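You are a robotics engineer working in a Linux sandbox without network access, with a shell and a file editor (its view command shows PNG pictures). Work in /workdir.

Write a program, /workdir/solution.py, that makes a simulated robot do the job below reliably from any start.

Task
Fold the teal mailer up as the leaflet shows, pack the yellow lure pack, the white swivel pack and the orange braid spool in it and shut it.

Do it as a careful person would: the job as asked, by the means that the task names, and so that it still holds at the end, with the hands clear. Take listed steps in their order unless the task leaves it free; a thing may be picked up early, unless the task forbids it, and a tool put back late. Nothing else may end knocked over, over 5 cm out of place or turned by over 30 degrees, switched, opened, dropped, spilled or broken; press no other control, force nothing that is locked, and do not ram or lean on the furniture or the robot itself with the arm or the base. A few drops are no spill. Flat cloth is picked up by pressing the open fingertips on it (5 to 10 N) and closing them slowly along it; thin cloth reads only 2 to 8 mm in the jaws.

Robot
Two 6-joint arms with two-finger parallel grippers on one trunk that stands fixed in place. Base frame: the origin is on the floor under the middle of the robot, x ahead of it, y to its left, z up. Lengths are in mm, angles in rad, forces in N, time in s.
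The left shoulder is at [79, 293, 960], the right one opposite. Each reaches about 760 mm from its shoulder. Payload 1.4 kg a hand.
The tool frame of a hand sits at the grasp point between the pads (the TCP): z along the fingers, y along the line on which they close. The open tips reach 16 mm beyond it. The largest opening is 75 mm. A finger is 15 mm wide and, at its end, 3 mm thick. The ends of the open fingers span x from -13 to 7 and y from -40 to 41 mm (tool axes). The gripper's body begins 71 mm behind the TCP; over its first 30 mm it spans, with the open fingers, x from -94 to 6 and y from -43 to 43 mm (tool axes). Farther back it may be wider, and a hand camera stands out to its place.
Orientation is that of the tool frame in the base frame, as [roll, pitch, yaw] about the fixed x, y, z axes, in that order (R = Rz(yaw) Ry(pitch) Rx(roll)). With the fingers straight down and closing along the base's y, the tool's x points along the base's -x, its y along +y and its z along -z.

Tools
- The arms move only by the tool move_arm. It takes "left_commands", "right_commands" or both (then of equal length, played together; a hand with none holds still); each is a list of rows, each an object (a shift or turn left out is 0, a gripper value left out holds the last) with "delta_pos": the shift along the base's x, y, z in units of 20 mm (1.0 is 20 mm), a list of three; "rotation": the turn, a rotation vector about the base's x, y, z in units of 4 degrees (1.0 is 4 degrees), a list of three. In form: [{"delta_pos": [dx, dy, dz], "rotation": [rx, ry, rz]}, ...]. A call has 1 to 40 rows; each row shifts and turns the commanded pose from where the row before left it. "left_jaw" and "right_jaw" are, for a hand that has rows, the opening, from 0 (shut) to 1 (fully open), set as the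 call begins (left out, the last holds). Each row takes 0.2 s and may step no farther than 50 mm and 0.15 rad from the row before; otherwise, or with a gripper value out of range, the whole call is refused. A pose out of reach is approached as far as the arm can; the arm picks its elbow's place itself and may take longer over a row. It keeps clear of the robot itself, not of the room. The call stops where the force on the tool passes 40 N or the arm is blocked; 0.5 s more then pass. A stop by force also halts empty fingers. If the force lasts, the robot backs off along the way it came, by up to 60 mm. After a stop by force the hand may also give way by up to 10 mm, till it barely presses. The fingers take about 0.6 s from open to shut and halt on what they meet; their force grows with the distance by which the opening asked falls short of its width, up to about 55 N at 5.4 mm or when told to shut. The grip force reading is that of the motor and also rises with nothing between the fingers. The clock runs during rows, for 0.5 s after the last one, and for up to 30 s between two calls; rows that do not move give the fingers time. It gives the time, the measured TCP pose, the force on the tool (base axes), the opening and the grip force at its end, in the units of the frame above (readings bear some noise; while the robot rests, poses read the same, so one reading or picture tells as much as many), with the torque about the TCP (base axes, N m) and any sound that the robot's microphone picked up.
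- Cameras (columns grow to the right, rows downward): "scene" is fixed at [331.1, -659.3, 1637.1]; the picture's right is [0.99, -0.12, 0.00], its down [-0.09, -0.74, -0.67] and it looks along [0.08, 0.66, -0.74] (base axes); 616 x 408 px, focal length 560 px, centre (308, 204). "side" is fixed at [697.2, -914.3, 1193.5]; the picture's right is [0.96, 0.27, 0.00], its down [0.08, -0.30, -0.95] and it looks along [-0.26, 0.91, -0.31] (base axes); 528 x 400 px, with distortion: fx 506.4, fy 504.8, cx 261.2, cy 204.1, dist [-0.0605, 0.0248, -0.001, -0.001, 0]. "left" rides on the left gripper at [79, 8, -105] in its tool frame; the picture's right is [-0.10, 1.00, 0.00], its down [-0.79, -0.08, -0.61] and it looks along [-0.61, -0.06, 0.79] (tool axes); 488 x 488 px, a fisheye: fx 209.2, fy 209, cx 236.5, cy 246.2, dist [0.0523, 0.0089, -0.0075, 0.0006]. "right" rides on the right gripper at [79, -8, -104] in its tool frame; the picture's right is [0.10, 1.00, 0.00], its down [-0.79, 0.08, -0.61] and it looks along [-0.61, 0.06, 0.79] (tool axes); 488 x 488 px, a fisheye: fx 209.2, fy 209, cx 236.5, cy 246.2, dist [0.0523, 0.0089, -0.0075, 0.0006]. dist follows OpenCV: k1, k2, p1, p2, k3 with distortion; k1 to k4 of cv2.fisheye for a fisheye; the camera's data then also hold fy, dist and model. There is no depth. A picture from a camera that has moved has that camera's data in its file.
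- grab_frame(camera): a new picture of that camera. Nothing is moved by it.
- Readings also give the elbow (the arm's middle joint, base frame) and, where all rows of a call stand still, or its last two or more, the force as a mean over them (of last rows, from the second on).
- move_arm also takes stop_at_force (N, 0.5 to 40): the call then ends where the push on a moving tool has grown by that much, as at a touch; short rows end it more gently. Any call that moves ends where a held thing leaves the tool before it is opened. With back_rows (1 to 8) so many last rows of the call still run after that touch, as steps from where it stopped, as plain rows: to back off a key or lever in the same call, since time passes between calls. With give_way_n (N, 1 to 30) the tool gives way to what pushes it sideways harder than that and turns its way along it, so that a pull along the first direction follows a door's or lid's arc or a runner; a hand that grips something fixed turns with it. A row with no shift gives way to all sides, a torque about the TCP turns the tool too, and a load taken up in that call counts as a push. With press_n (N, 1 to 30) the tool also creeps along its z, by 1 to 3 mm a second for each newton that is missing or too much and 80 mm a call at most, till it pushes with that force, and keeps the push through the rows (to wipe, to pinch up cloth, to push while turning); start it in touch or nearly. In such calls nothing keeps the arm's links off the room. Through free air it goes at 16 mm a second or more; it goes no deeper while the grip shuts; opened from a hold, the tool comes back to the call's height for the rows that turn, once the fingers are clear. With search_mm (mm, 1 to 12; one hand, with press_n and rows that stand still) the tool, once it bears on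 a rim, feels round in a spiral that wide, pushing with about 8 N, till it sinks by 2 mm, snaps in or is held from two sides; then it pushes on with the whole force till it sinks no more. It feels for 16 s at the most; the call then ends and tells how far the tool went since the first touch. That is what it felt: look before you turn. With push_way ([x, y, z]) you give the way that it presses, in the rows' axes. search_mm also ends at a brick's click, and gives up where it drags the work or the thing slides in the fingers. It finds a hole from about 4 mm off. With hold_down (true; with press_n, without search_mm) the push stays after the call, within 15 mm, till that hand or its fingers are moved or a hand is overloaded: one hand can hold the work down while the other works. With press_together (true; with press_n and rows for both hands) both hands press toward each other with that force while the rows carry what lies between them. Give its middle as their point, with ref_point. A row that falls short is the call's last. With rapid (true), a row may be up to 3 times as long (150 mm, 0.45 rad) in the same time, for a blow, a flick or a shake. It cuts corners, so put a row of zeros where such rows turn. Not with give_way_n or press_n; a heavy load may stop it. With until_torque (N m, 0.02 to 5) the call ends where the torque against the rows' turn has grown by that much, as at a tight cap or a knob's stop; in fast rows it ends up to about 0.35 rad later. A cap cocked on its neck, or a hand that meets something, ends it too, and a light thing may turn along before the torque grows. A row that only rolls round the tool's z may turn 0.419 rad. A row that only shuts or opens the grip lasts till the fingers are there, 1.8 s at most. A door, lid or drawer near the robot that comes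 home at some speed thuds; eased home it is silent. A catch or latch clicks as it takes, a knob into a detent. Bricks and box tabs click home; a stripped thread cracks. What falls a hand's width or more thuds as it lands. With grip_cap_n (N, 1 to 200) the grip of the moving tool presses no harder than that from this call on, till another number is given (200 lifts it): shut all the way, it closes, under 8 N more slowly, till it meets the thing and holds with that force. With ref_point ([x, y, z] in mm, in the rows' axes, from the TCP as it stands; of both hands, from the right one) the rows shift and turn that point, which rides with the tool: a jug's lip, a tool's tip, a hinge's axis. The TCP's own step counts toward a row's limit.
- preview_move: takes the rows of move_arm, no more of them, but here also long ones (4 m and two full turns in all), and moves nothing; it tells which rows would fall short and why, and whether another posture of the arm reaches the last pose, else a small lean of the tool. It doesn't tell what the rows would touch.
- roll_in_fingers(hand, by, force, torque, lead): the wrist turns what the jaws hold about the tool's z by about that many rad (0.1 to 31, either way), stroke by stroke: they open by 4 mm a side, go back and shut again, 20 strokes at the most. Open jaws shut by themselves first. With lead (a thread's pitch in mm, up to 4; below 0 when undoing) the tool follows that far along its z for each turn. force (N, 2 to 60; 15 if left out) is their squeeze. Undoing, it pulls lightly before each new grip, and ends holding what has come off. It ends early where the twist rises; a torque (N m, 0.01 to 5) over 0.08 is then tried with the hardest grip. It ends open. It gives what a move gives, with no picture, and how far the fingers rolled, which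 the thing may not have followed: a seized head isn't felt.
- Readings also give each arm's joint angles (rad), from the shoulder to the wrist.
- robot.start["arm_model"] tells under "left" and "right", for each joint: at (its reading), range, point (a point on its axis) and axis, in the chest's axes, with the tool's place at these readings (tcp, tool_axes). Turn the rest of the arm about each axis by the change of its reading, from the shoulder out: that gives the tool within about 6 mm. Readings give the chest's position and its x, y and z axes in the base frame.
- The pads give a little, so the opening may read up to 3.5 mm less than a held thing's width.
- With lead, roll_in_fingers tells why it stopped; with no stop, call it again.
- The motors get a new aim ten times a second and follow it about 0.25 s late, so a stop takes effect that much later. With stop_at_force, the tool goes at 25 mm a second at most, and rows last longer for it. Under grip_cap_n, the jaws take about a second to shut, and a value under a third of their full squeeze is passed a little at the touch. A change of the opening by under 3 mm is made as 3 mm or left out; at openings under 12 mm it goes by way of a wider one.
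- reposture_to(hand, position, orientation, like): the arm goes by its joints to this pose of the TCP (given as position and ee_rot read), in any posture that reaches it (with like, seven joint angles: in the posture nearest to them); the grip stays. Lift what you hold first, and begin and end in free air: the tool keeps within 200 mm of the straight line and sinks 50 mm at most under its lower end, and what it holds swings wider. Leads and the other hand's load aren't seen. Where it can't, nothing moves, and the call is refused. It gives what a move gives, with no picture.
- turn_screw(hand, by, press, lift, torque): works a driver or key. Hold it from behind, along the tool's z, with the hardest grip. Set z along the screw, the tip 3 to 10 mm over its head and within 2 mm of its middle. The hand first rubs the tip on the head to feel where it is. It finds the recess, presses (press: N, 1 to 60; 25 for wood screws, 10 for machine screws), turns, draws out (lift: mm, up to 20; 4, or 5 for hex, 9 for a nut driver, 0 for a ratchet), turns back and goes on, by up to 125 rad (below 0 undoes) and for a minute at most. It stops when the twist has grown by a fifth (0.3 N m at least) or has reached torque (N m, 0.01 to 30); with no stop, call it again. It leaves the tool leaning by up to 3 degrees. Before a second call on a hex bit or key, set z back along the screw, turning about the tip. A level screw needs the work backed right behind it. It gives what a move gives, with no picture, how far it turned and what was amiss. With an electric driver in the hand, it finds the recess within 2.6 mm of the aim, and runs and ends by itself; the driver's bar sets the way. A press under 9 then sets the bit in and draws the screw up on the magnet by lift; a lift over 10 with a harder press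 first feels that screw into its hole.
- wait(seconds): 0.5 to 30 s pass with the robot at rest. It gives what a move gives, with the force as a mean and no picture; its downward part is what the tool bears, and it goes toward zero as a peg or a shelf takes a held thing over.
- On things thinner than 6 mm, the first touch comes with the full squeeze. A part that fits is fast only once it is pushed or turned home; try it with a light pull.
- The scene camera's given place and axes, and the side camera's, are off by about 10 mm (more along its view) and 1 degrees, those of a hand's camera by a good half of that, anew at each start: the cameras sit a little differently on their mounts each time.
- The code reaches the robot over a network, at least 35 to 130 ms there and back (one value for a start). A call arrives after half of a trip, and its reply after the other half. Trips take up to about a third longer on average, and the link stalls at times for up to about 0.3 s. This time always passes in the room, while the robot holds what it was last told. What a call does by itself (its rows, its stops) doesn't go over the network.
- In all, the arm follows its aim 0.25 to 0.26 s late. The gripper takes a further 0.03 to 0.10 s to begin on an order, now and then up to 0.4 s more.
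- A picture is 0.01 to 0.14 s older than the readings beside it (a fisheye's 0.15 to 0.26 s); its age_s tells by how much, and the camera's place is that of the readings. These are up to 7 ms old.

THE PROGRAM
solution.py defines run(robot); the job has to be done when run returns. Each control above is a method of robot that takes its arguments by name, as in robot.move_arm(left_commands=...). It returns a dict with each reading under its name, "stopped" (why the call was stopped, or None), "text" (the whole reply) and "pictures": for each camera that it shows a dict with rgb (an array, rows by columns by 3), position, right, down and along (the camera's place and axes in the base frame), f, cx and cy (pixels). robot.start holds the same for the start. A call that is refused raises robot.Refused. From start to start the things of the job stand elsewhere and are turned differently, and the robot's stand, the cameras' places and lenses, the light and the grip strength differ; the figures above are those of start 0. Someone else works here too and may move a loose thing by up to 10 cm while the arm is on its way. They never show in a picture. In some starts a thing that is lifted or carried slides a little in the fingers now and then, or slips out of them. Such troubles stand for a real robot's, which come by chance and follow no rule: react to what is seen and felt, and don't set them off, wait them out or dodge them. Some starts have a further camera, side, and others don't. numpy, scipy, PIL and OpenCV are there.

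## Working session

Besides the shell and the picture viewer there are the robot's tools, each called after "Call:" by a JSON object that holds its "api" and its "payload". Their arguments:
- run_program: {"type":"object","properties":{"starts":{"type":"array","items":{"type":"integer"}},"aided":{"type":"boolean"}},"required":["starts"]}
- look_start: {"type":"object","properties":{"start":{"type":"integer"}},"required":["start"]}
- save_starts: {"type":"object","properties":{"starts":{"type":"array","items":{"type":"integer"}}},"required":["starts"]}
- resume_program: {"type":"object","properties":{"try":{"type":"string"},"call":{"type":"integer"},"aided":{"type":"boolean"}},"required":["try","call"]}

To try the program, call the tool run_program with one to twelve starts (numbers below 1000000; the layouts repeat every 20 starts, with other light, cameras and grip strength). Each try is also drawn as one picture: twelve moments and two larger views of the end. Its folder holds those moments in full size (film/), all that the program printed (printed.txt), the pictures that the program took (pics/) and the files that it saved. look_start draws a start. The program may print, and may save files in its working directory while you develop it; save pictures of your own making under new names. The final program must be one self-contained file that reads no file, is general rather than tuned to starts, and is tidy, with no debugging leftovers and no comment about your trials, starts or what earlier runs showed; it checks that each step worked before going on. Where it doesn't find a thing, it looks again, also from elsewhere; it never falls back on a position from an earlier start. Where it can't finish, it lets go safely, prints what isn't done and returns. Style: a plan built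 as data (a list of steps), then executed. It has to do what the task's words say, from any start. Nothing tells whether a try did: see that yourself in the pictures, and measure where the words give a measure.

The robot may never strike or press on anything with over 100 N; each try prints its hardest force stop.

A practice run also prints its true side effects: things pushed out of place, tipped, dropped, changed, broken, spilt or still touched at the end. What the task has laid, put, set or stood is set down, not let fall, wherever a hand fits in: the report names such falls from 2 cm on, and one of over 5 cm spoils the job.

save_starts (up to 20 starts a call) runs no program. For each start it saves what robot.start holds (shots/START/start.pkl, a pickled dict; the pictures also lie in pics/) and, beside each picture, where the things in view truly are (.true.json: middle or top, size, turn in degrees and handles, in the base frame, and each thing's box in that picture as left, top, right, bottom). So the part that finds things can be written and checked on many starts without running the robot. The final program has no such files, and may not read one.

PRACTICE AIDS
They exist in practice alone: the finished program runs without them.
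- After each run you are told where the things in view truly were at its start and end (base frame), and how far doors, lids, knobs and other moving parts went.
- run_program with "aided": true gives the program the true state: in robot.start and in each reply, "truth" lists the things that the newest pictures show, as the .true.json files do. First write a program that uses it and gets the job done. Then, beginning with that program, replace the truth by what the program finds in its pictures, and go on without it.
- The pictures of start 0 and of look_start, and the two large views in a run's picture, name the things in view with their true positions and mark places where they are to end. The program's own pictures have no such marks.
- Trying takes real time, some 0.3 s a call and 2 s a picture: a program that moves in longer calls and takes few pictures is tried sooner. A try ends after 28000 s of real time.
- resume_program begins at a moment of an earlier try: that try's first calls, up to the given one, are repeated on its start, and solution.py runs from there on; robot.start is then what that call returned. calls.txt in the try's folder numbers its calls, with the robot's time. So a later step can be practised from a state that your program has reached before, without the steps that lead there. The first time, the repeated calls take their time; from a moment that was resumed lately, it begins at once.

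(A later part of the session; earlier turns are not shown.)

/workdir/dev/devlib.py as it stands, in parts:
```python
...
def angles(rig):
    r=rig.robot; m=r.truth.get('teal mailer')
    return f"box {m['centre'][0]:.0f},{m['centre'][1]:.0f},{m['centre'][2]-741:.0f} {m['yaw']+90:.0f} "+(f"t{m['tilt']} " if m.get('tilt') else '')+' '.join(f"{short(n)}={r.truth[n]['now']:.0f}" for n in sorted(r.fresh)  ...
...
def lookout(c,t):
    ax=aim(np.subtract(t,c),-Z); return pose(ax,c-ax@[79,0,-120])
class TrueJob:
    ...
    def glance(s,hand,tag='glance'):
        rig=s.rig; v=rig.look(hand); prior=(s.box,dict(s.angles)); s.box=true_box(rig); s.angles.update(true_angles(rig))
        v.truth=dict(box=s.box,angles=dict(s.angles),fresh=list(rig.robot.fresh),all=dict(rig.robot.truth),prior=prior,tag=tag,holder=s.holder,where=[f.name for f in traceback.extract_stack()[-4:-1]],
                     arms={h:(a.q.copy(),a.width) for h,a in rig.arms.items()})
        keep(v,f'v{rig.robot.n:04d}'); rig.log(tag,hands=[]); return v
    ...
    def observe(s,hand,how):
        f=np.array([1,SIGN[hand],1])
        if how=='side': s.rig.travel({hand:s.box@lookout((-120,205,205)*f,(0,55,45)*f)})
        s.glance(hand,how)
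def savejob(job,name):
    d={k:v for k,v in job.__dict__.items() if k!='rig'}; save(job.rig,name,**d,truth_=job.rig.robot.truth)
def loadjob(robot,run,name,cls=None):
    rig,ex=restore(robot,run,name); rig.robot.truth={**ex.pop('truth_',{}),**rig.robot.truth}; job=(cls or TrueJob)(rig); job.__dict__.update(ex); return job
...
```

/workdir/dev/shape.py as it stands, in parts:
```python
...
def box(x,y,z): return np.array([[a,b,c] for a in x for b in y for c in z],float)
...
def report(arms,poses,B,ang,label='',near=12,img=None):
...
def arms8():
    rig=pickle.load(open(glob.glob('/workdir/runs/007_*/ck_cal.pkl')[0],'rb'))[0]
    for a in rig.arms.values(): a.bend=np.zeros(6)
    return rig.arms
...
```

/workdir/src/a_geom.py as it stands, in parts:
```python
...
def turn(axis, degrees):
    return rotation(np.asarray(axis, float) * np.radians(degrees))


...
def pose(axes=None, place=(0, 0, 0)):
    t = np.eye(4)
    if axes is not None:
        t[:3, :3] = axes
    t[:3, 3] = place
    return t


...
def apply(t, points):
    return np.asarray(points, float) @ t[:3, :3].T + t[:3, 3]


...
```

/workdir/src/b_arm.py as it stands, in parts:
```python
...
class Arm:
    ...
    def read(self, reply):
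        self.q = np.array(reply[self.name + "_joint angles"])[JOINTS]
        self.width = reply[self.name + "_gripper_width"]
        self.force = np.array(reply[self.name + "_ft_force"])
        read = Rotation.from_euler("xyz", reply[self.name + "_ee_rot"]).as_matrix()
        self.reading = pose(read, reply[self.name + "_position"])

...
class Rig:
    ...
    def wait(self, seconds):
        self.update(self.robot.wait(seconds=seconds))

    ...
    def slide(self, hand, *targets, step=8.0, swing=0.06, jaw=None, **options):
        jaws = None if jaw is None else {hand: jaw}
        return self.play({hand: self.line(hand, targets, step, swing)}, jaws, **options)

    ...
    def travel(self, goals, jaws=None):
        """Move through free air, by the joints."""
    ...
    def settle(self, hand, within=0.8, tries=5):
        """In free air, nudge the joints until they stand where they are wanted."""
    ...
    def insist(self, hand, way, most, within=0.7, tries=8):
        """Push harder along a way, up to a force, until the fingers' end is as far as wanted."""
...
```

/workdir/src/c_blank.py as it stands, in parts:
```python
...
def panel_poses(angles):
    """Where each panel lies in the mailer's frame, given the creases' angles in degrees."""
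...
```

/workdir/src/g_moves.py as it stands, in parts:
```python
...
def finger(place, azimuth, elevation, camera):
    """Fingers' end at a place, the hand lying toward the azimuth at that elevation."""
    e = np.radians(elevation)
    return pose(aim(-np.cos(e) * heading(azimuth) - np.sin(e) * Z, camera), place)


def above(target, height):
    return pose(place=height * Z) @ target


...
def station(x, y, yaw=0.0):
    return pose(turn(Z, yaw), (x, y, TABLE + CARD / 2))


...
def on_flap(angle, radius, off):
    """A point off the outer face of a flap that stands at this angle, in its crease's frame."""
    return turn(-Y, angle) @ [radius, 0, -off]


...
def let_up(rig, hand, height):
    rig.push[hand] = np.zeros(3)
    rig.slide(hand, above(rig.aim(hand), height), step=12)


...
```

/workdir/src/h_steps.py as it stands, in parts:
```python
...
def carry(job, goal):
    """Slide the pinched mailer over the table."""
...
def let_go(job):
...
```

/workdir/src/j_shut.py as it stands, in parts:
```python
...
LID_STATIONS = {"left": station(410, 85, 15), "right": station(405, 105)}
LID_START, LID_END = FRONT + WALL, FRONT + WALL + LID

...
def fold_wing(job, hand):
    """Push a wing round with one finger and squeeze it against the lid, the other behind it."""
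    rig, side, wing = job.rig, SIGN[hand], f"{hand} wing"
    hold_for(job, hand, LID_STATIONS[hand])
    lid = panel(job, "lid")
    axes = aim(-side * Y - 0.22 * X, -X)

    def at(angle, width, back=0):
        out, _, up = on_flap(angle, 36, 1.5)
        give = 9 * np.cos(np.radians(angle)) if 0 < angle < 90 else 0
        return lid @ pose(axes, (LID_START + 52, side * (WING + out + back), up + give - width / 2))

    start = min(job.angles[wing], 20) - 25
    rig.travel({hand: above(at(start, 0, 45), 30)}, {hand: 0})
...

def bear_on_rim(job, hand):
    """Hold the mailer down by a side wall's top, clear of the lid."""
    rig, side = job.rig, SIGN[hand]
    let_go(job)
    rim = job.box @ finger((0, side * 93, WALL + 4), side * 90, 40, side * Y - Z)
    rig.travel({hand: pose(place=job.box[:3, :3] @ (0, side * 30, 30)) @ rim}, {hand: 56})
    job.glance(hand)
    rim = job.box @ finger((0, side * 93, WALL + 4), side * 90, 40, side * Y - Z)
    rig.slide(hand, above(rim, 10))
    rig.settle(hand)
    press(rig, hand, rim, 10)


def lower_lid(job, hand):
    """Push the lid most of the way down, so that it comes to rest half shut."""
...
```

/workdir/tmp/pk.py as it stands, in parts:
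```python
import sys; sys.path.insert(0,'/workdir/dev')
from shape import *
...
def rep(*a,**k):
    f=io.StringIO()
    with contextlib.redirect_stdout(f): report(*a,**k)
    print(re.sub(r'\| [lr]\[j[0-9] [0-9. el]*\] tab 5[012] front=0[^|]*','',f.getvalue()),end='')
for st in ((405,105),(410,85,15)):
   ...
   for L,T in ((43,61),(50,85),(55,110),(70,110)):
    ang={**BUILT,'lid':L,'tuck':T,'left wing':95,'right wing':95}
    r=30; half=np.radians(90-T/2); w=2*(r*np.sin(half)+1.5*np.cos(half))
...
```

Call:
{"api": "resume_program", "payload": {"try": "053_start8", "call": 683, "aided": true}}

```text
start 8: the program ran to its end; ended at 1220 s after 71 calls; force stops 0; side effects: order front is still touched; picture: runs/054_start8/film.png
truly, at the start (base frame, mm): teal mailer middle [347.0, 160.0, 741.0], turned -90.0 degrees; yellow lure pack middle [494.0, -191.0, 762.0], turned -89.0 degrees; teal mailer inside top [351.0, 160.0, 743.0], turned -90.0 degrees; white swivel pack middle [354.0, -203.0, 761.0], turned -89.0 degrees; orange braid spool middle [426.0, -172.0, 761.0], turned -89.0 degrees; teal mailer right inner wall middle [348.0, -27.0, 741.0], turned to 0.0 degrees (shut 90.0, open 0.0); teal mailer front wall middle [264.0, 160.0, 741.0], turned to 0.0 degrees (shut 90.0, open 0.0); teal mailer right wall top middle [348.0, 5.0, 741.0], turned to 0.0 degrees (shut 90.0, open 0.0); order board middle [426.0, -192.0, 746.0], turned -89.0 degrees; teal mailer right front ear middle [266.0, 46.0, 741.0], turned to -0.0 degrees (shut 90.0, open 0.0); teal mailer right outer wall middle [348.0, 37.0, 741.0], turned to -0.0 degrees (shut 90.0, open 0.0); teal mailer back wall middle [430.0, 160.0, 741.0], turned to -0.0 degrees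 (shut 90.0, open 0.0); teal mailer left front ear middle [265.0, 273.0, 741.0], turned to -0.0 degrees (shut 90.0, open 0.0); teal mailer left outer wall middle [347.0, 282.0, 741.0], turned to -0.0 degrees (shut 90.0, open 0.0); teal mailer right back ear middle [429.0, 47.0, 741.0], turned to 0.0 degrees (shut 90.0, open 0.0); teal mailer left wall top middle [346.0, 315.0, 741.0], turned to 0.0 degrees (shut 90.0, open 0.0)
truly, at the end (base frame, mm): teal mailer middle [407.0, 85.0, 742.0], turned -74.0 degrees; yellow lure pack middle [441.0, 89.0, 753.0], turned -74.0 degrees; teal mailer inside top [411.0, 87.0, 743.0], turned -74.0 degrees; white swivel pack middle [404.0, 49.0, 752.0], turned -74.0 degrees; orange braid spool middle [386.0, 113.0, 752.0], turned -73.0 degrees; teal mailer front wall middle [355.0, 71.0, 770.0], turned to 89.5 degrees (shut 90.0, open 0.0); teal mailer right inner wall middle [430.0, 2.0, 771.0], turned to 87.6 degrees (shut 90.0, open 0.0); teal mailer right wall top middle [431.0, -1.0, 799.0], turned to 91.7 degrees (shut 90.0, open 0.0); teal mailer right outer wall middle [432.0, -5.0, 771.0], turned to 89.5 degrees (shut 90.0, open 0.0); teal mailer left lid wing middle [418.0, 172.0, 853.0], turned to 95.2 degrees (shut 90.0, open 0.0); teal mailer back wall middle [459.0, 100.0, 771.0], turned to 90.0 degrees (shut 90.0, open 0.0); teal mailer tuck flap middle [439.0, 94.0, 917.0], turned to 60.6 degrees (shut 90.0, open 0.0); teal mailer right lid wing middle [484.0, 0.0, 853.0], turned to 11.0 degrees (shut 90.0, open 0.0); teal mailer lid middle [460.0, 100.0, 852.0], turned to -1.0 degrees (shut 90.0, open 0.0); teal mailer left wall top middle [383.0, 172.0, 800.0], turned to 89.8 degrees (shut 90.0, open 0.0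); teal mailer left inner wall middle [384.0, 169.0, 771.0], turned to 89.5 degrees (shut 90.0, open 0.0)
truly, parts that move: teal mailer right inner wall turns from 90 (shut) to 0 (open) degrees: 0 at the start, 0 to 87.6 on the way, 87.6 at the end; teal mailer front wall turns from 90 (shut) to 0 (open) degrees: 0 at the start, 0 to 91.3 on the way, 89.5 at the end; teal mailer right wall top turns from 90 (shut) to 0 (open) degrees: 0 at the start, 0 to 92.2 on the way, 91.7 at the end; teal mailer right front ear turns from 90 (shut) to 0 (open) degrees: -0 at the start, -0 to 89.5 on the way, 89.5 at the end; teal mailer right outer wall turns from 90 (shut) to 0 (open) degrees: -0 at the start, -0 to 89.5 on the way, 89.5 at the end; teal mailer back wall turns from 90 (shut) to 0 (open) degrees: -0 at the start, -0 to 91.3 on the way, 90 at the end; teal mailer left front ear turns from 90 (shut) to 0 (open) degrees: -0 at the start, -0 to -0 on the way, -0 at the end; teal mailer left outer wall turns from 90 (shut) to 0 (open) degrees: -0 at the start, -0 to 89.5 on the way, 89.5 at the end
side box 409,104,1 2 B=90 F=89 LIW=89 LOW=90 LWT=90 lid=-9 RFE=90 RWT=92 tuck=61
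12 r 48,-116,110 m -4,2,-1 w0 f 4,0,-2 box 408,104,3 1 t3 B=91 F=91 lid=-4 RIW=87 RLW=12 ROW=90
28 r 44,-115,110 m -1,-1,-3 w0 f 4,-2,-2 box 407,103,3 1 t3 lid=-3 RLW=15
45 r 38,-108,113 m 1,0,-1 w0 f 4,-3,-2 box 407,103,3 1 t3 RLW=27
62 r 35,-99,115 m 3,0,0 w0 f 5,-2,-2 box 407,103,3 1 t3 lid=6
78 r 37,-90,118 m 5,0,2 w0 f 2,-3,1 box 407,103,3 1 t3 lid=11 RLW=19
86 r 55,-84,118 m 10,1,4 w22 f -1,-2,1 box 406,103,3 0 t3 lid=7 RLW=12
90 r 67,-79,118 m 8,-1,7 w50 f -1,-1,1 box 405,102,3 0 t3 
105 r 67,-80,118 m 11,-7,6 w50 f -1,-5,2 box 407,103,3 1 t2 
122 r 64,-65,118 m 9,-2,6 w38 f -1,-3,2 box 407,103,3 1 t2 RLW=16
136 r 62,-58,118 m 7,-2,6 w28 f -1,-2,2 box 407,103,2 1 t2 RLW=19
149 r 65,-51,119 m 7,1,8 w22 f -1,-2,1 box 407,103,2 1 t2 lid=4
162 r 65,-48,116 m 4,0,6 w14 f -2,-3,2 box 407,103,2 1 t2 RLW=16
held r 65,-47,115 m 4,1,4 w14 f -1,-2,1 box 407,103,2 1 t2 
side box 405,102,1 0 t1 F=90 lid=1 RLW=11
glance box 407,87,0 16 lid=-2
side box 406,86,1 16 
12 l 41,115,108 m -1,0,-2 w0 f 4,0,-1 box 405,87,3 17 t2 F=91 LLW=11 lid=5
28 l 35,114,109 m 1,1,-2 w0 f 3,2,-1 box 405,87,3 17 t2 LLW=16 lid=7
45 l 28,108,110 m 0,0,-1 w0 f 3,3,-2 box 404,87,3 17 t2 LLW=30
62 l 27,99,112 m 4,0,1 w0 f 3,2,-1 box 404,87,3 17 t2 LLW=40 lid=8
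78 l 22,93,111 m 4,2,1 w0 f 3,4,-2 box 406,86,3 16 t2 LLW=59
86 l 35,89,112 m 5,2,1 w22 f -1,4,1 box 406,86,2 16 t1 LLW=76 lid=6
90 l 49,86,112 m 5,2,1 w50 f -2,2,1 box 406,86,1 16 F=89 LLW=86 lid=4
105 l 49,77,113 m 5,3,2 w47 f 0,4,1 box 406,86,1 16 LLW=107
122 l 45,66,113 m 3,0,2 w38 f 0,3,1 box 407,86,1 16 LLW=127 lid=0
136 l 42,58,112 m -1,-1,1 w29 f 1,2,1 box 407,86,1 16 LLW=134 lid=-2
149 l 45,54,112 m 0,1,1 w22 f -2,4,2 box 407,86,1 16 LLW=146
162 l 50,50,112 m 2,1,2 w14 f 0,2,1 box 407,86,1 16 B=90 LLW=162
held l 50,50,112 m 1,0,1 w14 f 0,2,2 box 407,85,1 16 
side box 407,85,1 16 LLW=95
CHECKPOINT wings call 754
```

```bash
cd /workdir; cat > tmp/pl.py <<'E'
import sys; sys.path.insert(0,'/workdir/dev')
from shape import *
import io,contextlib,re
arms=arms8()
BUILT={'front':89,'back':89,'lid':-8,'tuck':62,**{f'{h} {e}':90 for h in HANDS for e in('front ear','back ear','outer','rim','inner')}}
def rep(*a,**k):
    f=io.StringIO()
    with contextlib.redirect_stdout(f): report(*a,**k)
    print(re.sub(r'\| [lr]\[j[0-9] [0-9. el]*\] tab 5[012] front=0[^|]*','',f.getvalue()),end='')
for hand in HANDS:
  B=LID_STATIONS[hand]
  side=SIGN[hand]; o=OTHER[hand]; s=SIGN[o]; t=np.radians(28)
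  hold=B@panel_poses(BUILT)['front']@pose(aim(np.cos(t)*X-s*np.sin(t)*Y,s*Y),(-FRONT-33,s*55,0))
  for a,r,sw in ((-20,30,0),(12,30,12),(28,30,28),(45,30,42),(60,33,42),(75,36,25)):
    ang={**BUILT,f'{hand} wing':max(a,0)}
    out,_,up=on_flap(a,r,1.5)
    p=B@panel_poses(ang)['lid']@pose(turn(side*X,sw)@aim(-side*Y-0.22*X,-X),(112+48,side*(WING+out),up))
    rep(arms,{hand:(p,0),o:(hold,3)},B,ang,f'{hand} {a}')
  o=OTHER[hand]; s=SIGN[o]
  print('close with',hand)
  for B in (LID_STATIONS['left'],station(410,95,0),station(400,60,0)):
   hold=B@finger((0,s*93,62),s*90,40,s*Y-Z)
   for L,T in ((43,61),(54,112),(70,112)):
    ang={**BUILT,'lid':L,'tuck':T,'left wing':95,'right wing':95}
    w=2*30*np.cos(np.radians(T/2))+3*np.sin(np.radians(T/2)); le=turn(-Y,max(L+T/2-90,-5))
    touch=apply(panel_poses(ang)['tuck'],(LID_END+30,0,-1.45))
    p=B@pose(le@turn(-side*X,25)@aim(-Z,side*Y),touch+le@(w/2,0,2.3))
    rep(arms,{hand:(p,w),o:(hold,56)},B,ang,f'{hand} {L} {T} w{w:.0f}')
E
python tmp/pl.py
```

```text
left -20: l[j4 0.19 el 1.9] tab 27 left wing=2 | hands 150
left 12: l[j4 0.31 el 2.4] tab 34 left wing=0 | hands 140
left 28: l[j2 0.41 el 2.6] tab 42 left wing=0 | hands 133
left 45: l[j2 0.26 el 2.8] tab 47 left wing=1 | hands 124
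left 60: l[j2 0.23 el 2.8] tab 48 left wing=1 | hands 116
left 75: l[j2 0.36 el 2.7] tab 44 left wing=5 | hands 107
close with left
left 43 61 w53: l[j3 0.77 el 1.7] tab 155 | r[j4 0.67 el 1.5] tab 59 | hands 44
left 54 112 w36: l[j2 0.88 el 2.2] tab 116 | r[j4 0.67 el 1.5] tab 59 right wing=11 | hands 24
left 70 112 w36: l[j2 0.63 el 2.4] tab 83 | r[j4 0.67 el 1.5] tab 59 | hands 15
left 43 61 w53: l[j3 0.61 el 1.6] tab 156 | r[j4 0.79 el 1.9] tab 59 | hands 44
left 54 112 w36: l[j2 0.83 el 2.2] tab 116 | r[j4 0.79 el 1.9] tab 59 right wing=12 | hands 24
left 70 112 w36: l[j2 0.50 el 2.6] tab 83 | r[j4 0.79 el 1.9] tab 59 | hands 15
left 43 61 w53: l[j3 0.65 el 1.6] tab 156 | r[j4 0.75 el 2.0] tab 59 | hands 44
left 54 112 w36: l[j2 0.88 el 2.2] tab 117 | r[j4 0.75 el 2.0] tab 59 right wing=11 | hands 24
left 70 112 w36: l[j2 0.57 el 2.5] tab 84 | r[j4 0.75 el 2.0] tab 59 | hands 15
right -20: r[j4 0.28 el 1.8] tab 27 BOARD 0 right wing=2 | hands 150
right 12: r[j4 0.50 el 2.1] tab 34 BOARD 2 right wing=0 | hands 140
right 28: r[j3 0.65 el 2.3] tab 41 BOARD 9 right wing=0 | hands 133
right 45: r[j3 0.58 el 2.4] tab 47 BOARD 15 right wing=0 | hands 123
right 60: r[j3 0.57 el 2.4] tab 48 BOARD 16 right wing=0 | hands 115
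right 75: r[j3 0.63 el 2.3] tab 44 BOARD 12 right wing=4 | hands 107
close with right
right 43 61 w53: r[j3 0.28 el 0.8] tab 156 | l[j4 0.73 el 2.3] tab 59 | hands 44
right 54 112 w36: r[j3 1.15 el 1.7] tab 116 | l[j4 0.73 el 2.3] tab 59 left wing=11 | hands 24
right 70 112 w36: r[j2 1.01 el 2.0] tab 84 | l[j4 0.73 el 2.3] tab 59 lid=12 left wing=11 | hands 16
right 43 61 w53: r[j3 0.45 el 0.9] tab 156 | l[j5 0.50 el 2.0] tab 59 | hands 44
right 54 112 w36: r[j3 1.15 el 1.6] tab 116 | l[j5 0.50 el 2.0] tab 59 left wing=12 | hands 24
right 70 112 w36: r[j2 1.16 el 1.9] tab 83 | l[j5 0.50 el 2.0] tab 59 lid=12 left wing=11 | hands 15
right 43 61 w53: r[j3 0.56 el 1.2] tab 155 | l[j5 0.66 el 2.0] tab 59 | hands 44
right 54 112 w36: r[j3 1.22 el 1.8] tab 116 | l[j5 0.66 el 2.0] tab 59 left wing=12 | hands 24
right 70 112 w36: r[j2 0.99 el 2.1] tab 84 | l[j5 0.66 el 2.0] tab 59 lid=12 left wing=11 | hands 15
```

```bash
cd /workdir; python - <<'E'
s=open('src/j_shut.py').read()
a=s.index("    axes = aim(-side * Y - 0.22 * X, -X)"); b=s.index("def bear_on_rim")
s=s[:a]+'''
    def at(angle, radius, swing, width):
        out, _, up = on_flap(angle, radius, 1.5)
        give = 4 * np.cos(np.radians(angle)) if 0 < angle < 90 else 0
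        return lid @ pose(turn(side * X, swing) @ aim(-side * Y - 0.22 * X, -X),
                          (LID_START + 49, side * (WING + out), up + give - width / 2))

    start = min(job.angles[wing], 20) - 28
    rig.travel({hand: above(at(start, 90, 0, 0), 30)}, {hand: 0})
    rig.slide(hand, at(start, 58, 0, 0), at(start, 30, 0, 0), step=12)
    for angle, radius, swing, width in ((12, 30, 14, 0), (28, 30, 30, 0), (45, 30, 42, 0), (60, 33, 42, 0),
                                        (75, 36, 25, 0), (86, 36, 8, 22), (90, 36, 0, 50), (105, 36, 0, 48),
                                        (122, 36, 0, 38), (136, 36, 0, 29), (149, 36, 0, 22), (162, 36, 0, 14)):
        way = lid[:3, :3] @ turn(side * X, min(angle, 110)) @ Z
        rig.push[hand] = np.interp(angle, (120, 162), (2.0, 1)) * way
        rig.slide(hand, at(angle, radius, swing, width), step=5, jaw=width)
        if angle < 80:
            rig.insist(hand, way, 4, within=2.0, tries=3)
        rig.log(angle, hands=[hand])
    rig.wait(12)
    rig.log('held', hands=[hand])
    rig.push[hand] = np.zeros(3)
    for angle, width in ((136, 29), (105, 48), (75, 50)):
        rig.slide(hand, at(angle, 36, 0, width), jaw=width)
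    rig.slide(hand, pose(place=lid[:3, :3] @ (25, side * 60, 0)) @ rig.aim(hand), step=15)
    job.observe(hand, "side")


'''+s[b:]
open('src/j_shut.py','w').write(s)
E
cat > solution.py <<'E'
import sys; sys.path.insert(0,'/workdir/dev')
from devlib import *
def run(robot):
    job=loadjob(robot,53,'tuck'); rig=job.rig
    fold_wing(job,'right'); rig.verbose=False; fold_wing(job,'left'); rig.verbose=True; savejob(job,'wings')
    bear_on_rim(job,'right'); lower_lid(job,'left'); savejob(job,'lowered')
E
```

```text
(no output)
```

Call:
{"api": "resume_program", "payload": {"try": "053_start8", "call": 683, "aided": true}}

```text
start 8: the program ran to its end; ended at 1270 s after 94 calls; force stops 0; side effects: order right side is still touched; picture: runs/055_start8/film.png
truly, at the start (base frame, mm): teal mailer middle [347.0, 160.0, 741.0], turned -90.0 degrees; yellow lure pack middle [494.0, -191.0, 762.0], turned -89.0 degrees; teal mailer inside top [351.0, 160.0, 743.0], turned -90.0 degrees; white swivel pack middle [354.0, -203.0, 761.0], turned -89.0 degrees; orange braid spool middle [426.0, -172.0, 761.0], turned -89.0 degrees; teal mailer right inner wall middle [348.0, -27.0, 741.0], turned to 0.0 degrees (shut 90.0, open 0.0); teal mailer front wall middle [264.0, 160.0, 741.0], turned to 0.0 degrees (shut 90.0, open 0.0); teal mailer right wall top middle [348.0, 5.0, 741.0], turned to 0.0 degrees (shut 90.0, open 0.0); order board middle [426.0, -192.0, 746.0], turned -89.0 degrees; teal mailer right front ear middle [266.0, 46.0, 741.0], turned to -0.0 degrees (shut 90.0, open 0.0); teal mailer right outer wall middle [348.0, 37.0, 741.0], turned to -0.0 degrees (shut 90.0, open 0.0); teal mailer back wall middle [430.0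, 160.0, 741.0], turned to -0.0 degrees (shut 90.0, open 0.0); teal mailer left front ear middle [265.0, 273.0, 741.0], turned to -0.0 degrees (shut 90.0, open 0.0); teal mailer left outer wall middle [347.0, 282.0, 741.0], turned to -0.0 degrees (shut 90.0, open 0.0); teal mailer right back ear middle [429.0, 47.0, 741.0], turned to 0.0 degrees (shut 90.0, open 0.0); teal mailer left wall top middle [346.0, 315.0, 741.0], turned to 0.0 degrees (shut 90.0, open 0.0)
truly, at the end (base frame, mm): teal mailer middle [347.0, 62.0, 741.0], turned -51.0 degrees; yellow lure pack middle [378.0, 78.0, 753.0], turned -51.0 degrees; teal mailer inside top [350.0, 65.0, 743.0], turned -51.0 degrees; white swivel pack middle [358.0, 26.0, 752.0], turned -52.0 degrees; orange braid spool middle [318.0, 81.0, 752.0], turned -51.0 degrees; teal mailer right outer wall middle [405.0, -11.0, 771.0], turned to 89.5 degrees (shut 90.0, open 0.0); teal mailer right inner wall middle [400.0, -5.0, 771.0], turned to 88.3 degrees (shut 90.0, open 0.0); teal mailer right wall top middle [403.0, -8.0, 799.0], turned to 91.0 degrees (shut 90.0, open 0.0); teal mailer lid middle [386.0, 94.0, 852.0], turned to 1.8 degrees (shut 90.0, open 0.0); teal mailer right lid wing middle [419.0, 18.0, 851.0], turned to 94.5 degrees (shut 90.0, open 0.0); teal mailer tuck flap middle [366.0, 78.0, 915.0], turned to 61.0 degrees (shut 90.0, open 0.0); teal mailer left lid wing middle [319.0, 143.0, 851.0], turned to 94.3 degrees (shut 90.0, open 0.0); teal mailer front wall middle [304.0, 29.0, 770.0], turned to 89.5 degrees (shut 90.0, open 0.0); teal mailer back wall middle [388.0, 96.0, 771.0], turned to 91.1 degrees (shut 90.0, open 0.0); order board middle [426.0, -192.0, 746.0], turned -89.0 degrees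; teal mailer left wall top middle [290.0, 133.0, 800.0], turned to 89.7 degrees (shut 90.0, open 0.0)
truly, parts that move: teal mailer right inner wall turns from 90 (shut) to 0 (open) degrees: 0 at the start, 0 to 88.3 on the way, 88.3 at the end; teal mailer front wall turns from 90 (shut) to 0 (open) degrees: 0 at the start, 0 to 91.3 on the way, 89.5 at the end; teal mailer right wall top turns from 90 (shut) to 0 (open) degrees: 0 at the start, 0 to 92.1 on the way, 91 at the end; teal mailer right front ear turns from 90 (shut) to 0 (open) degrees: -0 at the start, -0 to 89.5 on the way, 89.5 at the end; teal mailer right outer wall turns from 90 (shut) to 0 (open) degrees: -0 at the start, -0 to 90.4 on the way, 89.5 at the end; teal mailer back wall turns from 90 (shut) to 0 (open) degrees: -0 at the start, -0 to 91.3 on the way, 91.1 at the end; teal mailer left front ear turns from 90 (shut) to 0 (open) degrees: -0 at the start, -0 to 89.5 on the way, 89.5 at the end; teal mailer left outer wall turns from 90 (shut) to 0 (open) degrees: -0 at the start, -0 to 89.5 on the way, 89.5 at the end
side box 409,104,1 2 B=90 F=89 LIW=89 LOW=90 LWT=90 lid=-9 RFE=90 RWT=92 tuck=61
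12 r 51,-110,107 m -7,2,0 w0 f 4,-1,-1 box 408,104,3 1 t3 F=91 lid=-4 RBE=90 RIW=87 RLW=15 ROW=90
28 r 42,-108,105 m -8,1,-4 w0 f 2,-1,0 box 408,104,3 1 t3 RLW=31
45 r 36,-102,105 m -7,2,-5 w0 f 3,0,-1 box 408,104,3 1 t2 lid=-6 RLW=48
60 r 35,-100,106 m -1,0,-4 w0 f 3,-1,-3 box 408,104,3 1 t2 RLW=52
75 r 36,-95,114 m 6,-4,1 w0 f -1,-4,1 box 408,104,3 1 t3 lid=-4 RLW=49
86 r 44,-93,110 m 9,-6,0 w22 f -1,-4,0 box 410,106,3 3 t2 RLW=68
90 r 55,-86,110 m 6,-2,2 w50 f -2,-2,1 box 410,105,3 3 t2 lid=-3 RLW=85
105 r 55,-83,110 m 5,-6,1 w50 f -1,-5,1 box 410,105,2 3 t2 RLW=97
122 r 54,-73,111 m 7,-5,2 w38 f -1,-4,1 box 411,106,1 3 t1 F=90 lid=-4 RLW=124
136 r 48,-65,110 m 1,-3,1 w29 f -3,-4,1 box 411,106,1 4 RLW=134
149 r 50,-59,109 m 0,-2,0 w22 f -3,-4,1 box 411,106,1 4 lid=-7 RLW=146
162 r 56,-55,108 m 1,-3,0 w14 f -3,-2,1 box 411,106,1 3 RLW=161
held r 56,-54,108 m 1,-2,0 w14 f -3,-2,2 box 411,106,1 3 
side box 411,106,1 3 lid=-6 RLW=95
CHECKPOINT wings call 750
glance box 409,80,0 12 LLW=95 lid=-1
5 l 58,29,135 m -3,0,0 w0 f 3,0,0 box 402,82,0 15 B=91 lid=5
16 l 53,24,134 m -6,-2,0 w0 f 3,-1,0 box 392,79,0 20 
27 l 50,21,129 m -6,-1,-1 w0 f 2,-1,0 box 383,76,0 25 
39 l 50,21,121 m -6,1,-1 w0 f 2,-1,2 box 372,72,1 29 
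50 l 51,19,110 m -6,2,-2 w0 f 1,-1,-1 box 362,69,0 33 
61 l 54,18,99 m -4,2,-2 w0 f 0,0,2 box 353,66,0 36 
72 l 57,16,87 m -1,1,-1 w0 f 2,0,1 box 348,63,0 38 lid=7
held l 58,16,85 m -1,1,-2 w0 f 1,0,2 box 347,63,0 38 
glance box 347,62,0 39 LBE=90 lid=2
CHECKPOINT lowered call 777
```

```bash
cd /workdir; ls runs/055_start8 runs/055_start8/film | head -60; tail -32 runs/055_start8/calls.txt | cut -c1-150 | head -14
```

```text
runs/055_start8:
arms.pkl
calls.txt
ck_lowered.pkl
ck_wings.pkl
film
film.png
paths.pkl
pics
printed.txt
solution.py
v0686.view
v0709.view
v0718.view
v0727.view
v0750.view
v0756.view
v0777.view

runs/055_start8/film:
00_1096s.png
01_1096s.png
02_1155s.png
03_1155s.png
04_1155s.png
05_1155s.png
06_1220s.png
07_1220s.png
08_1220s.png
09_1220s.png
10_1270s.png
11_1270s.png
746 1212.4 s move_arm
747 1213.6 s move_arm
748 1215.2 s move_arm
749 1220.4 s move_arm
750 1220.5 s grab_frame
751 1221.5 s move_arm
752 1222.7 s move_arm
753 1224.5 s move_arm
754 1228.1 s move_arm
755 1232.1 s move_arm
756 1232.2 s grab_frame
757 1233.8 s move_arm
758 1234.7 s move_arm
759 1235.5 s move_arm
```

View /workdir/runs/055_start8/film.png

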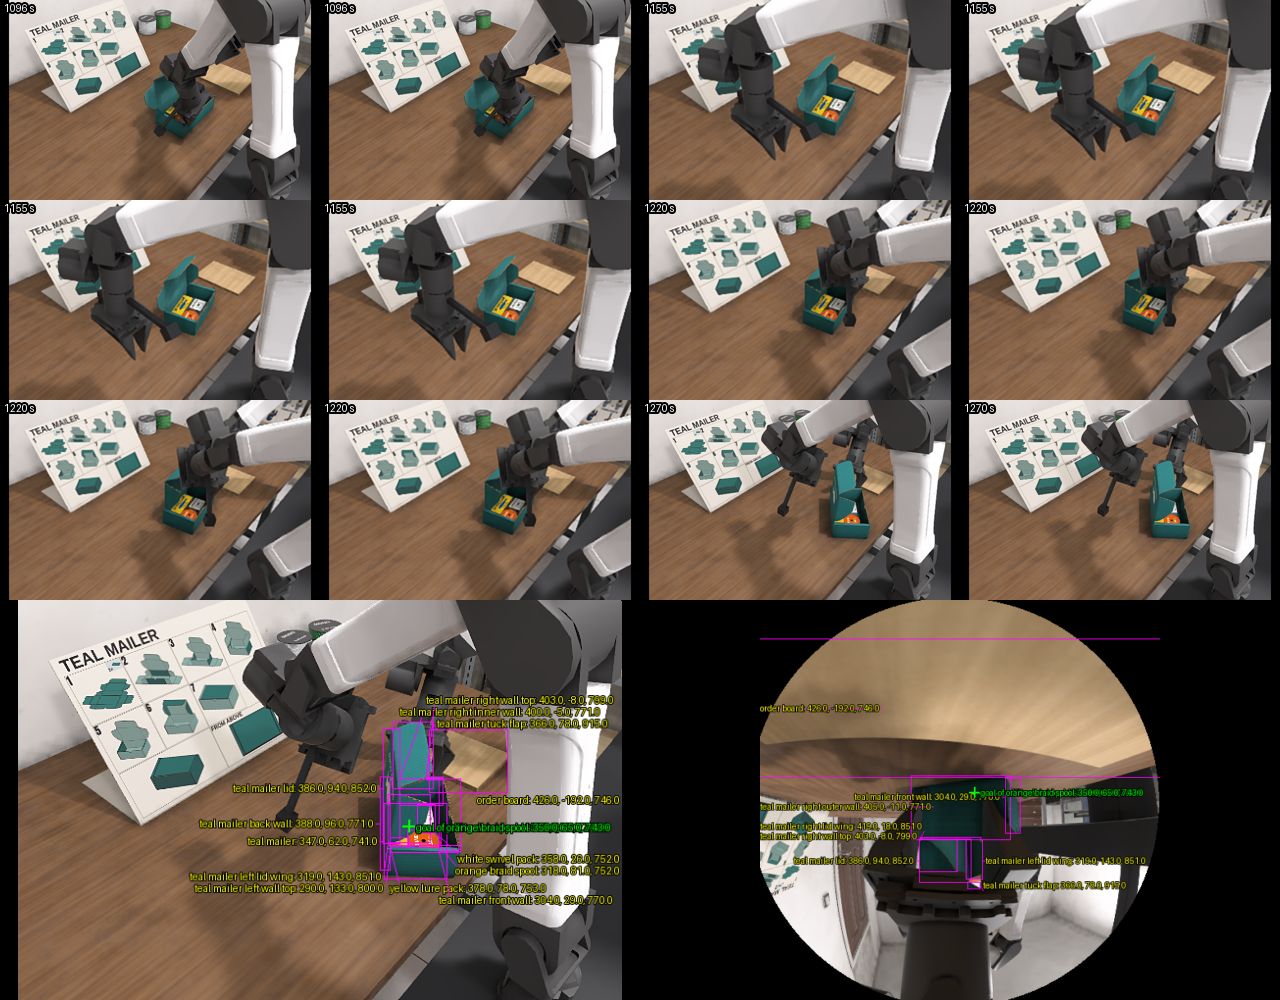

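```bash
cd /workdir; python - <<'E'
s=open('src/j_shut.py').read()
a=s.index("def bear_on_rim")
s=s[:a]+'''def lower_lid(job):
    """Bear down on the ridge between lid and tuck, which also keeps the mailer from sliding."""
    rig, hand = job.rig, "left"
    let_go(job)
    job.observe("right", "lid")
    axes = job.box[:3, :3] @ aim(-Z, Y)

    def ridge(lid):
        return apply(panel_poses({**job.angles, "lid": lid})["tuck"], (LID_END + 9, 0, -CARD / 2))

    start = job.angles["lid"]
    rig.travel({hand: pose(axes, apply(job.box, ridge(start) + 45 * Z))}, {hand: 0})
    rig.slide(hand, pose(axes, apply(job.box, ridge(start) + 10 * Z)))
    rig.settle(hand)
    for lid in np.arange(start, 66, 8):
        u, _, z = ridge(lid) - (FRONT, 0, WALL)
        down = min(5, (120 + lid) / max(-u, 1))
        rig.push[hand] = -down * Z - (lid > start) * (120 + lid + u * down) / z * job.box[:3, 0]
        rig.slide(hand, pose(axes, apply(job.box, ridge(lid) + Z)), step=5)
        rig.log(round(lid), hands=[hand])
    rig.wait(4)
    rig.push[hand] = np.zeros(3)
    rig.slide(hand, *(pose(axes, apply(job.box, ridge(lid) + Z)) for lid in (50, 35)))
    let_up(rig, hand, 35)
    job.glance("right")


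def tuck_in(job):
    """Straddle the ridge between lid and tuck, squeeze the tuck in and bring it down behind
    the front wall."""
    rig, hand, radius = job.rig, "left", 34

    def span(tuck):
        return 2 * radius * np.cos(np.radians(tuck / 2)) + CARD * np.sin(np.radians(tuck / 2))

    def at(lid, tuck, lean=None):
        lean = turn(-Y, max(lid + tuck / 2 - 90, -15) if lean is None else lean)
        touch = apply(panel_poses({**job.angles, "lid": lid})["lid"], (LID_END - radius, 0, -CARD / 2))
        return job.box @ pose(lean @ aim(-Z, Y), touch - lean @ (span(tuck) / 2, 0, 0))

    lid, tuck = job.angles["lid"], job.angles["tuck"]
    rig.travel({hand: above(at(lid, tuck), 40)}, {hand: span(tuck)})
    rig.slide(hand, above(at(lid, tuck), 20))
    rig.settle(hand)
    rig.push[hand] = -1.2 * Z
    rig.slide(hand, *(at(a, tuck) for a, in arc((lid,), (56,))), step=4)
    rig.log('on', hands=[hand]); job.glance('right')
    for goal in np.linspace(tuck, 114, 6)[1:]:
        rig.slide(hand, at(56, goal), step=3, jaw=span(goal))
        rig.log(round(goal), hands=[hand])
    job.glance('right')
    for lid in (61, 66, 70):
        rig.slide(hand, at(lid, 114, 23), step=3)
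        rig.log('down', lid, hands=[hand])
    job.glance('right')
    rig.push[hand] = -2 * Z
    rig.slide(hand, at(72, 100, 10), at(76, 90, -5), step=3, jaw=span(90))
    rig.log('let', hands=[hand])
    rig.push[hand] = -3 * Z
    rig.slide(hand, at(91, 90, -8), step=3)
    rig.insist(hand, -Z, 8)
    rig.log('shut', hands=[hand])
    rig.wait(15)
    let_up(rig, hand, 40)
    job.glance('right')
'''
open('src/j_shut.py','w').write(s)
s=open('dev/devlib.py').read()
s=s.replace("        s.glance(hand,how)","        if how=='lid': s.rig.travel({hand:s.box@lookout((-90,270,170)*f,(0,0,60)*f)})\n        s.glance(hand,how)")
open('dev/devlib.py','w').write(s)
E
cat > tmp/pm.py <<'E'
import sys; sys.path.insert(0,'/workdir/dev')
from shape import *
arms=arms8()
BUILT={'front':89,'back':89,'lid':-8,'tuck':62,'left wing':95,'right wing':95,**{f'{h} {e}':90 for h in HANDS for e in('front ear','back ear','outer','rim','inner')}}
B=LID_STATIONS['left']; f=np.array([1,-1,1])
look=B@lookout((-90,270,170)*f,(0,0,60)*f)
for L in (-10,20,60):
    ang={**BUILT,'lid':L}
    report(arms,{'left':(B@pose(aim(-Z,Y),apply(panel_poses(ang)['tuck'],(LID_END+9,0,-1.5))),0),'right':(look,25)},B,ang,str(L))
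for L,T,le in ((35,61,-15),(56,61,-4),(56,114,23),(70,114,23),(91,90,-8)):
    ang={**BUILT,'lid':L,'tuck':T}; le=turn(-Y,le); w=68*np.cos(np.radians(T/2))+2
    report(arms,{'left':(B@pose(le@aim(-Z,Y),apply(panel_poses(ang)['lid'],(LID_END-34,0,-1.5))-le@(w/2,0,0)),w),'right':(look,25)},B,ang,f'{L} {T}')
E
python tmp/pm.py
cat > solution.py <<'E'
import sys; sys.path.insert(0,'/workdir/dev')
from devlib import *
def run(robot):
    job=loadjob(robot,55,'wings'); rig=job.rig
    lower_lid(job); savejob(job,'lowered'); tuck_in(job)
E
```

```text
-10: left UNREACHABLE tab 181 tuck=7 | r[j4 0.43 el 2.1] tab 148 | hands 84
20: l[j3 0.20 el 1.1] tab 173 tuck=12 | r[j4 0.43 el 2.1] tab 148 | hands 45
60: l[j3 0.49 el 1.5] tab 122 lid=10 tuck=10 | r[j4 0.43 el 2.1] tab 148 | hands 28
35 61: l[j3 0.06 el 1.0] tab 139 | r[j4 0.43 el 2.1] tab 148 | hands 28
56 61: l[j3 0.42 el 1.4] tab 126 | r[j4 0.43 el 2.1] tab 148 | hands 29
56 114: l[j3 0.89 el 1.8] tab 102 | r[j4 0.43 el 2.1] tab 148 | hands 16
70 114: l[j3 0.95 el 1.8] tab 89 | r[j4 0.43 el 2.1] tab 148 | hands 10
91 90: l[j3 0.49 el 1.4] tab 82 | r[j4 0.43 el 2.1] tab 148 | hands 46
```

```bash
cd /workdir; sed -i 's/lookout((-90,270,170)\*f,(0,0,60)\*f)/lookout((-70,320,150)*f,(0,0,50)*f)/' dev/devlib.py tmp/pm.py
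sed -i "s/^B=LID_STATIONS\['left'\];/B=SHUTTING;/; s/B@pose(aim(-Z,Y),apply(panel_poses(ang)\['tuck'\]/B@pose(turn(-Y,12)@aim(-Z,Y),apply(panel_poses(ang)['tuck']/" tmp/pm.py
python - <<'E'
s=open('/workdir/src/j_shut.py').read()
s=s.replace("LID_START, LID_END =","SHUTTING = station(365, 100)\nLID_START, LID_END =")
s=s.replace("""    let_go(job)
    job.observe("right", "lid")
    axes = job.box[:3, :3] @ aim(-Z, Y)""","""    rig.travel({OTHER[job.holder]: PARK[OTHER[job.holder]]})
    carry(job, SHUTTING)
    let_go(job)
    job.observe("right", "lid")
    axes = job.box[:3, :3] @ turn(-Y, 12) @ aim(-Z, Y)""")
open('/workdir/src/j_shut.py','w').write(s)
E
python tmp/pm.py
```

```text
-10: l[j3 0.50 el 1.4] tab 181 tuck=5 | r[j2 0.43 el 2.6] tab 128 | hands 105
20: l[j3 0.59 el 1.7] tab 172 tuck=10 | r[j2 0.43 el 2.6] tab 128 | hands 85
60: l[j3 0.82 el 2.0] tab 121 lid=12 tuck=11 | r[j2 0.43 el 2.6] tab 128 | hands 76
35 61: l[j3 0.19 el 1.3] tab 140 | r[j2 0.43 el 2.6] tab 128 | hands 77
56 61: l[j3 0.54 el 1.7] tab 125 | r[j2 0.43 el 2.6] tab 128 | hands 76
56 114: l[j2 0.93 el 2.1] tab 103 | r[j2 0.43 el 2.6] tab 128 | hands 79
70 114: l[j2 0.88 el 2.2] tab 88 | r[j2 0.43 el 2.6] tab 128 | hands 70
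91 90: l[j3 0.60 el 1.7] tab 82 | r[j2 0.43 el 2.6] tab 128 | hands 85
```

Call:
{"api": "resume_program", "payload": {"try": "055_start8", "call": 750, "aided": true}}

```text
start 8: the program ran to its end; ended at 1310 s after 52 calls; force stops 0; side effects: order lid is still touched; picture: runs/056_start8/film.png
truly, at the start (base frame, mm): teal mailer middle [347.0, 160.0, 741.0], turned -90.0 degrees; yellow lure pack middle [494.0, -191.0, 762.0], turned -89.0 degrees; teal mailer inside top [351.0, 160.0, 743.0], turned -90.0 degrees; white swivel pack middle [354.0, -203.0, 761.0], turned -89.0 degrees; orange braid spool middle [426.0, -172.0, 761.0], turned -89.0 degrees; teal mailer right inner wall middle [348.0, -27.0, 741.0], turned to 0.0 degrees (shut 90.0, open 0.0); teal mailer front wall middle [264.0, 160.0, 741.0], turned to 0.0 degrees (shut 90.0, open 0.0); teal mailer right wall top middle [348.0, 5.0, 741.0], turned to 0.0 degrees (shut 90.0, open 0.0); order board middle [426.0, -192.0, 746.0], turned -89.0 degrees; teal mailer right front ear middle [266.0, 46.0, 741.0], turned to -0.0 degrees (shut 90.0, open 0.0); teal mailer right outer wall middle [348.0, 37.0, 741.0], turned to -0.0 degrees (shut 90.0, open 0.0); teal mailer back wall middle [430.0, 160.0, 741.0], turned to -0.0 degrees (shut 90.0, open 0.0); teal mailer left front ear middle [265.0, 273.0, 741.0], turned to -0.0 degrees (shut 90.0, open 0.0); teal mailer left outer wall middle [347.0, 282.0, 741.0], turned to -0.0 degrees (shut 90.0, open 0.0); teal mailer right back ear middle [429.0, 47.0, 741.0], turned to 0.0 degrees (shut 90.0, open 0.0); teal mailer left wall top middle [346.0, 315.0, 741.0], turned to 0.0 degrees (shut 90.0, open 0.0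)
truly, at the end (base frame, mm): teal mailer middle [396.0, 103.0, 741.0], turned -88.0 degrees; yellow lure pack middle [428.0, 97.0, 753.0], turned -88.0 degrees; teal mailer inside top [400.0, 103.0, 743.0], turned -88.0 degrees; white swivel pack middle [380.0, 67.0, 752.0], turned -89.0 degrees; orange braid spool middle [377.0, 135.0, 752.0], turned -87.0 degrees; teal mailer tuck flap middle [332.0, 101.0, 839.0], turned to 49.5 degrees (shut 90.0, open 0.0); teal mailer lid middle [402.0, 103.0, 824.0], turned to 61.0 degrees (shut 90.0, open 0.0); teal mailer front wall middle [342.0, 101.0, 770.0], turned to 90.9 degrees (shut 90.0, open 0.0); teal mailer left lid wing middle [389.0, 183.0, 805.0], turned to 94.5 degrees (shut 90.0, open 0.0); teal mailer right lid wing middle [394.0, 22.0, 805.0], turned to 94.7 degrees (shut 90.0, open 0.0); teal mailer left wall top middle [393.0, 193.0, 800.0], turned to 89.6 degrees (shut 90.0, open 0.0); teal mailer right wall top middle [399.0, 13.0, 799.0], turned to 91.5 degrees (shut 90.0, open 0.0); teal mailer left inner wall middle [393.0, 189.0, 771.0], turned to 89.7 degrees (shut 90.0, open 0.0); teal mailer back wall middle [449.0, 104.0, 771.0], turned to 91.3 degrees (shut 90.0, open 0.0); teal mailer right inner wall middle [398.0, 16.0, 771.0], turned to 87.8 degrees (shut 90.0, open 0.0); teal mailer left outer wall middle [393.0, 196.0, 771.0], turned to 89.5 degrees (shut 90.0, open 0.0)
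truly, parts that move: teal mailer right inner wall turns from 90 (shut) to 0 (open) degrees: 0 at the start, 0 to 87.8 on the way, 87.8 at the end; teal mailer front wall turns from 90 (shut) to 0 (open) degrees: 0 at the start, 0 to 91.3 on the way, 90.9 at the end; teal mailer right wall top turns from 90 (shut) to 0 (open) degrees: 0 at the start, 0 to 92.1 on the way, 91.5 at the end; teal mailer right front ear turns from 90 (shut) to 0 (open) degrees: -0 at the start, -0 to 89.5 on the way, 89.5 at the end; teal mailer right outer wall turns from 90 (shut) to 0 (open) degrees: -0 at the start, -0 to 89.5 on the way, 89.5 at the end; teal mailer back wall turns from 90 (shut) to 0 (open) degrees: -0 at the start, -0 to 91.3 on the way, 91.3 at the end; teal mailer left front ear turns from 90 (shut) to 0 (open) degrees: -0 at the start, -0 to -0 on the way, -0 at the end; teal mailer left outer wall turns from 90 (shut) to 0 (open) degrees: -0 at the start, -0 to 89.5 on the way, 89.5 at the end
lid box 366,103,0 1 B=90 F=89 LLW=95 LWT=90 RIW=88 RLW=95 ROW=90 RWT=92 tuck=61
-1 l 45,1,167 m -4,0,-2 w0 f -1,0,5 box 366,103,1 1 LIW=90 LOW=90 tuck=74
7 l 30,1,164 m -4,0,-2 w0 f 2,-2,4 box 366,103,0 1 lid=7 tuck=78
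15 l 20,1,162 m 1,1,-1 w0 f 2,-1,3 box 366,103,0 1 lid=11
23 l 10,1,159 m 5,0,2 w0 f 2,-1,4 box 366,103,0 1 B=91 lid=16 tuck=76
31 l -3,1,152 m 5,0,3 w0 f 2,-1,2 box 366,103,0 1 lid=23
39 l -16,1,143 m 4,0,4 w0 f 1,-2,3 box 366,103,0 1 lid=32
47 l -29,1,132 m 1,0,4 w0 f 2,-2,4 box 366,103,0 1 lid=41 tuck=74
55 l -39,1,119 m 0,1,4 w0 f 1,-2,3 box 366,103,0 1 lid=49
63 l -48,1,105 m -1,1,2 w0 f -1,1,4 box 366,103,0 1 lid=58 tuck=72
glance box 366,103,0 1 lid=33 tuck=62
CHECKPOINT lowered call 778
on l -34,0,101 m 1,-1,2 w60 f 2,-2,1 box 366,103,0 1 lid=54
glance box 366,103,0 1 
72 l -35,0,98 m -2,-1,2 w56 f 2,-2,1 box 366,103,0 1 lid=56 tuck=66
83 l -37,1,94 m -5,0,1 w53 f 1,-2,2 box 366,103,0 1 lid=58 tuck=70
93 l -37,1,91 m -7,0,0 w47 f 1,-2,1 box 367,103,0 1 lid=60 tuck=76
104 l -39,1,89 m -8,0,-1 w45 f 0,-1,1 box 371,103,0 1 lid=62
114 l -41,1,88 m -7,1,-1 w40 f 0,-2,1 box 376,104,1 1 lid=64 tuck=79
glance box 377,104,0 1 
down 61 l -43,1,84 m -5,1,0 w40 f -3,1,3 box 388,104,0 1 lid=66 tuck=75
down 66 l -44,1,80 m -4,0,1 w40 f -1,0,4 box 388,104,0 1 lid=69 tuck=72
down 70 l -45,1,75 m -3,0,1 w40 f -1,1,3 box 389,104,0 1 lid=73 tuck=68
glance box 389,104,0 1 
let l -44,1,78 m 6,0,1 w50 f -1,1,2 box 398,103,0 2 lid=74 tuck=62
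shut l -44,0,66 m 7,-1,5 w50 f -3,1,10 box 398,103,0 2 lid=86 tuck=49
glance box 396,103,0 2 F=91 lid=61
```

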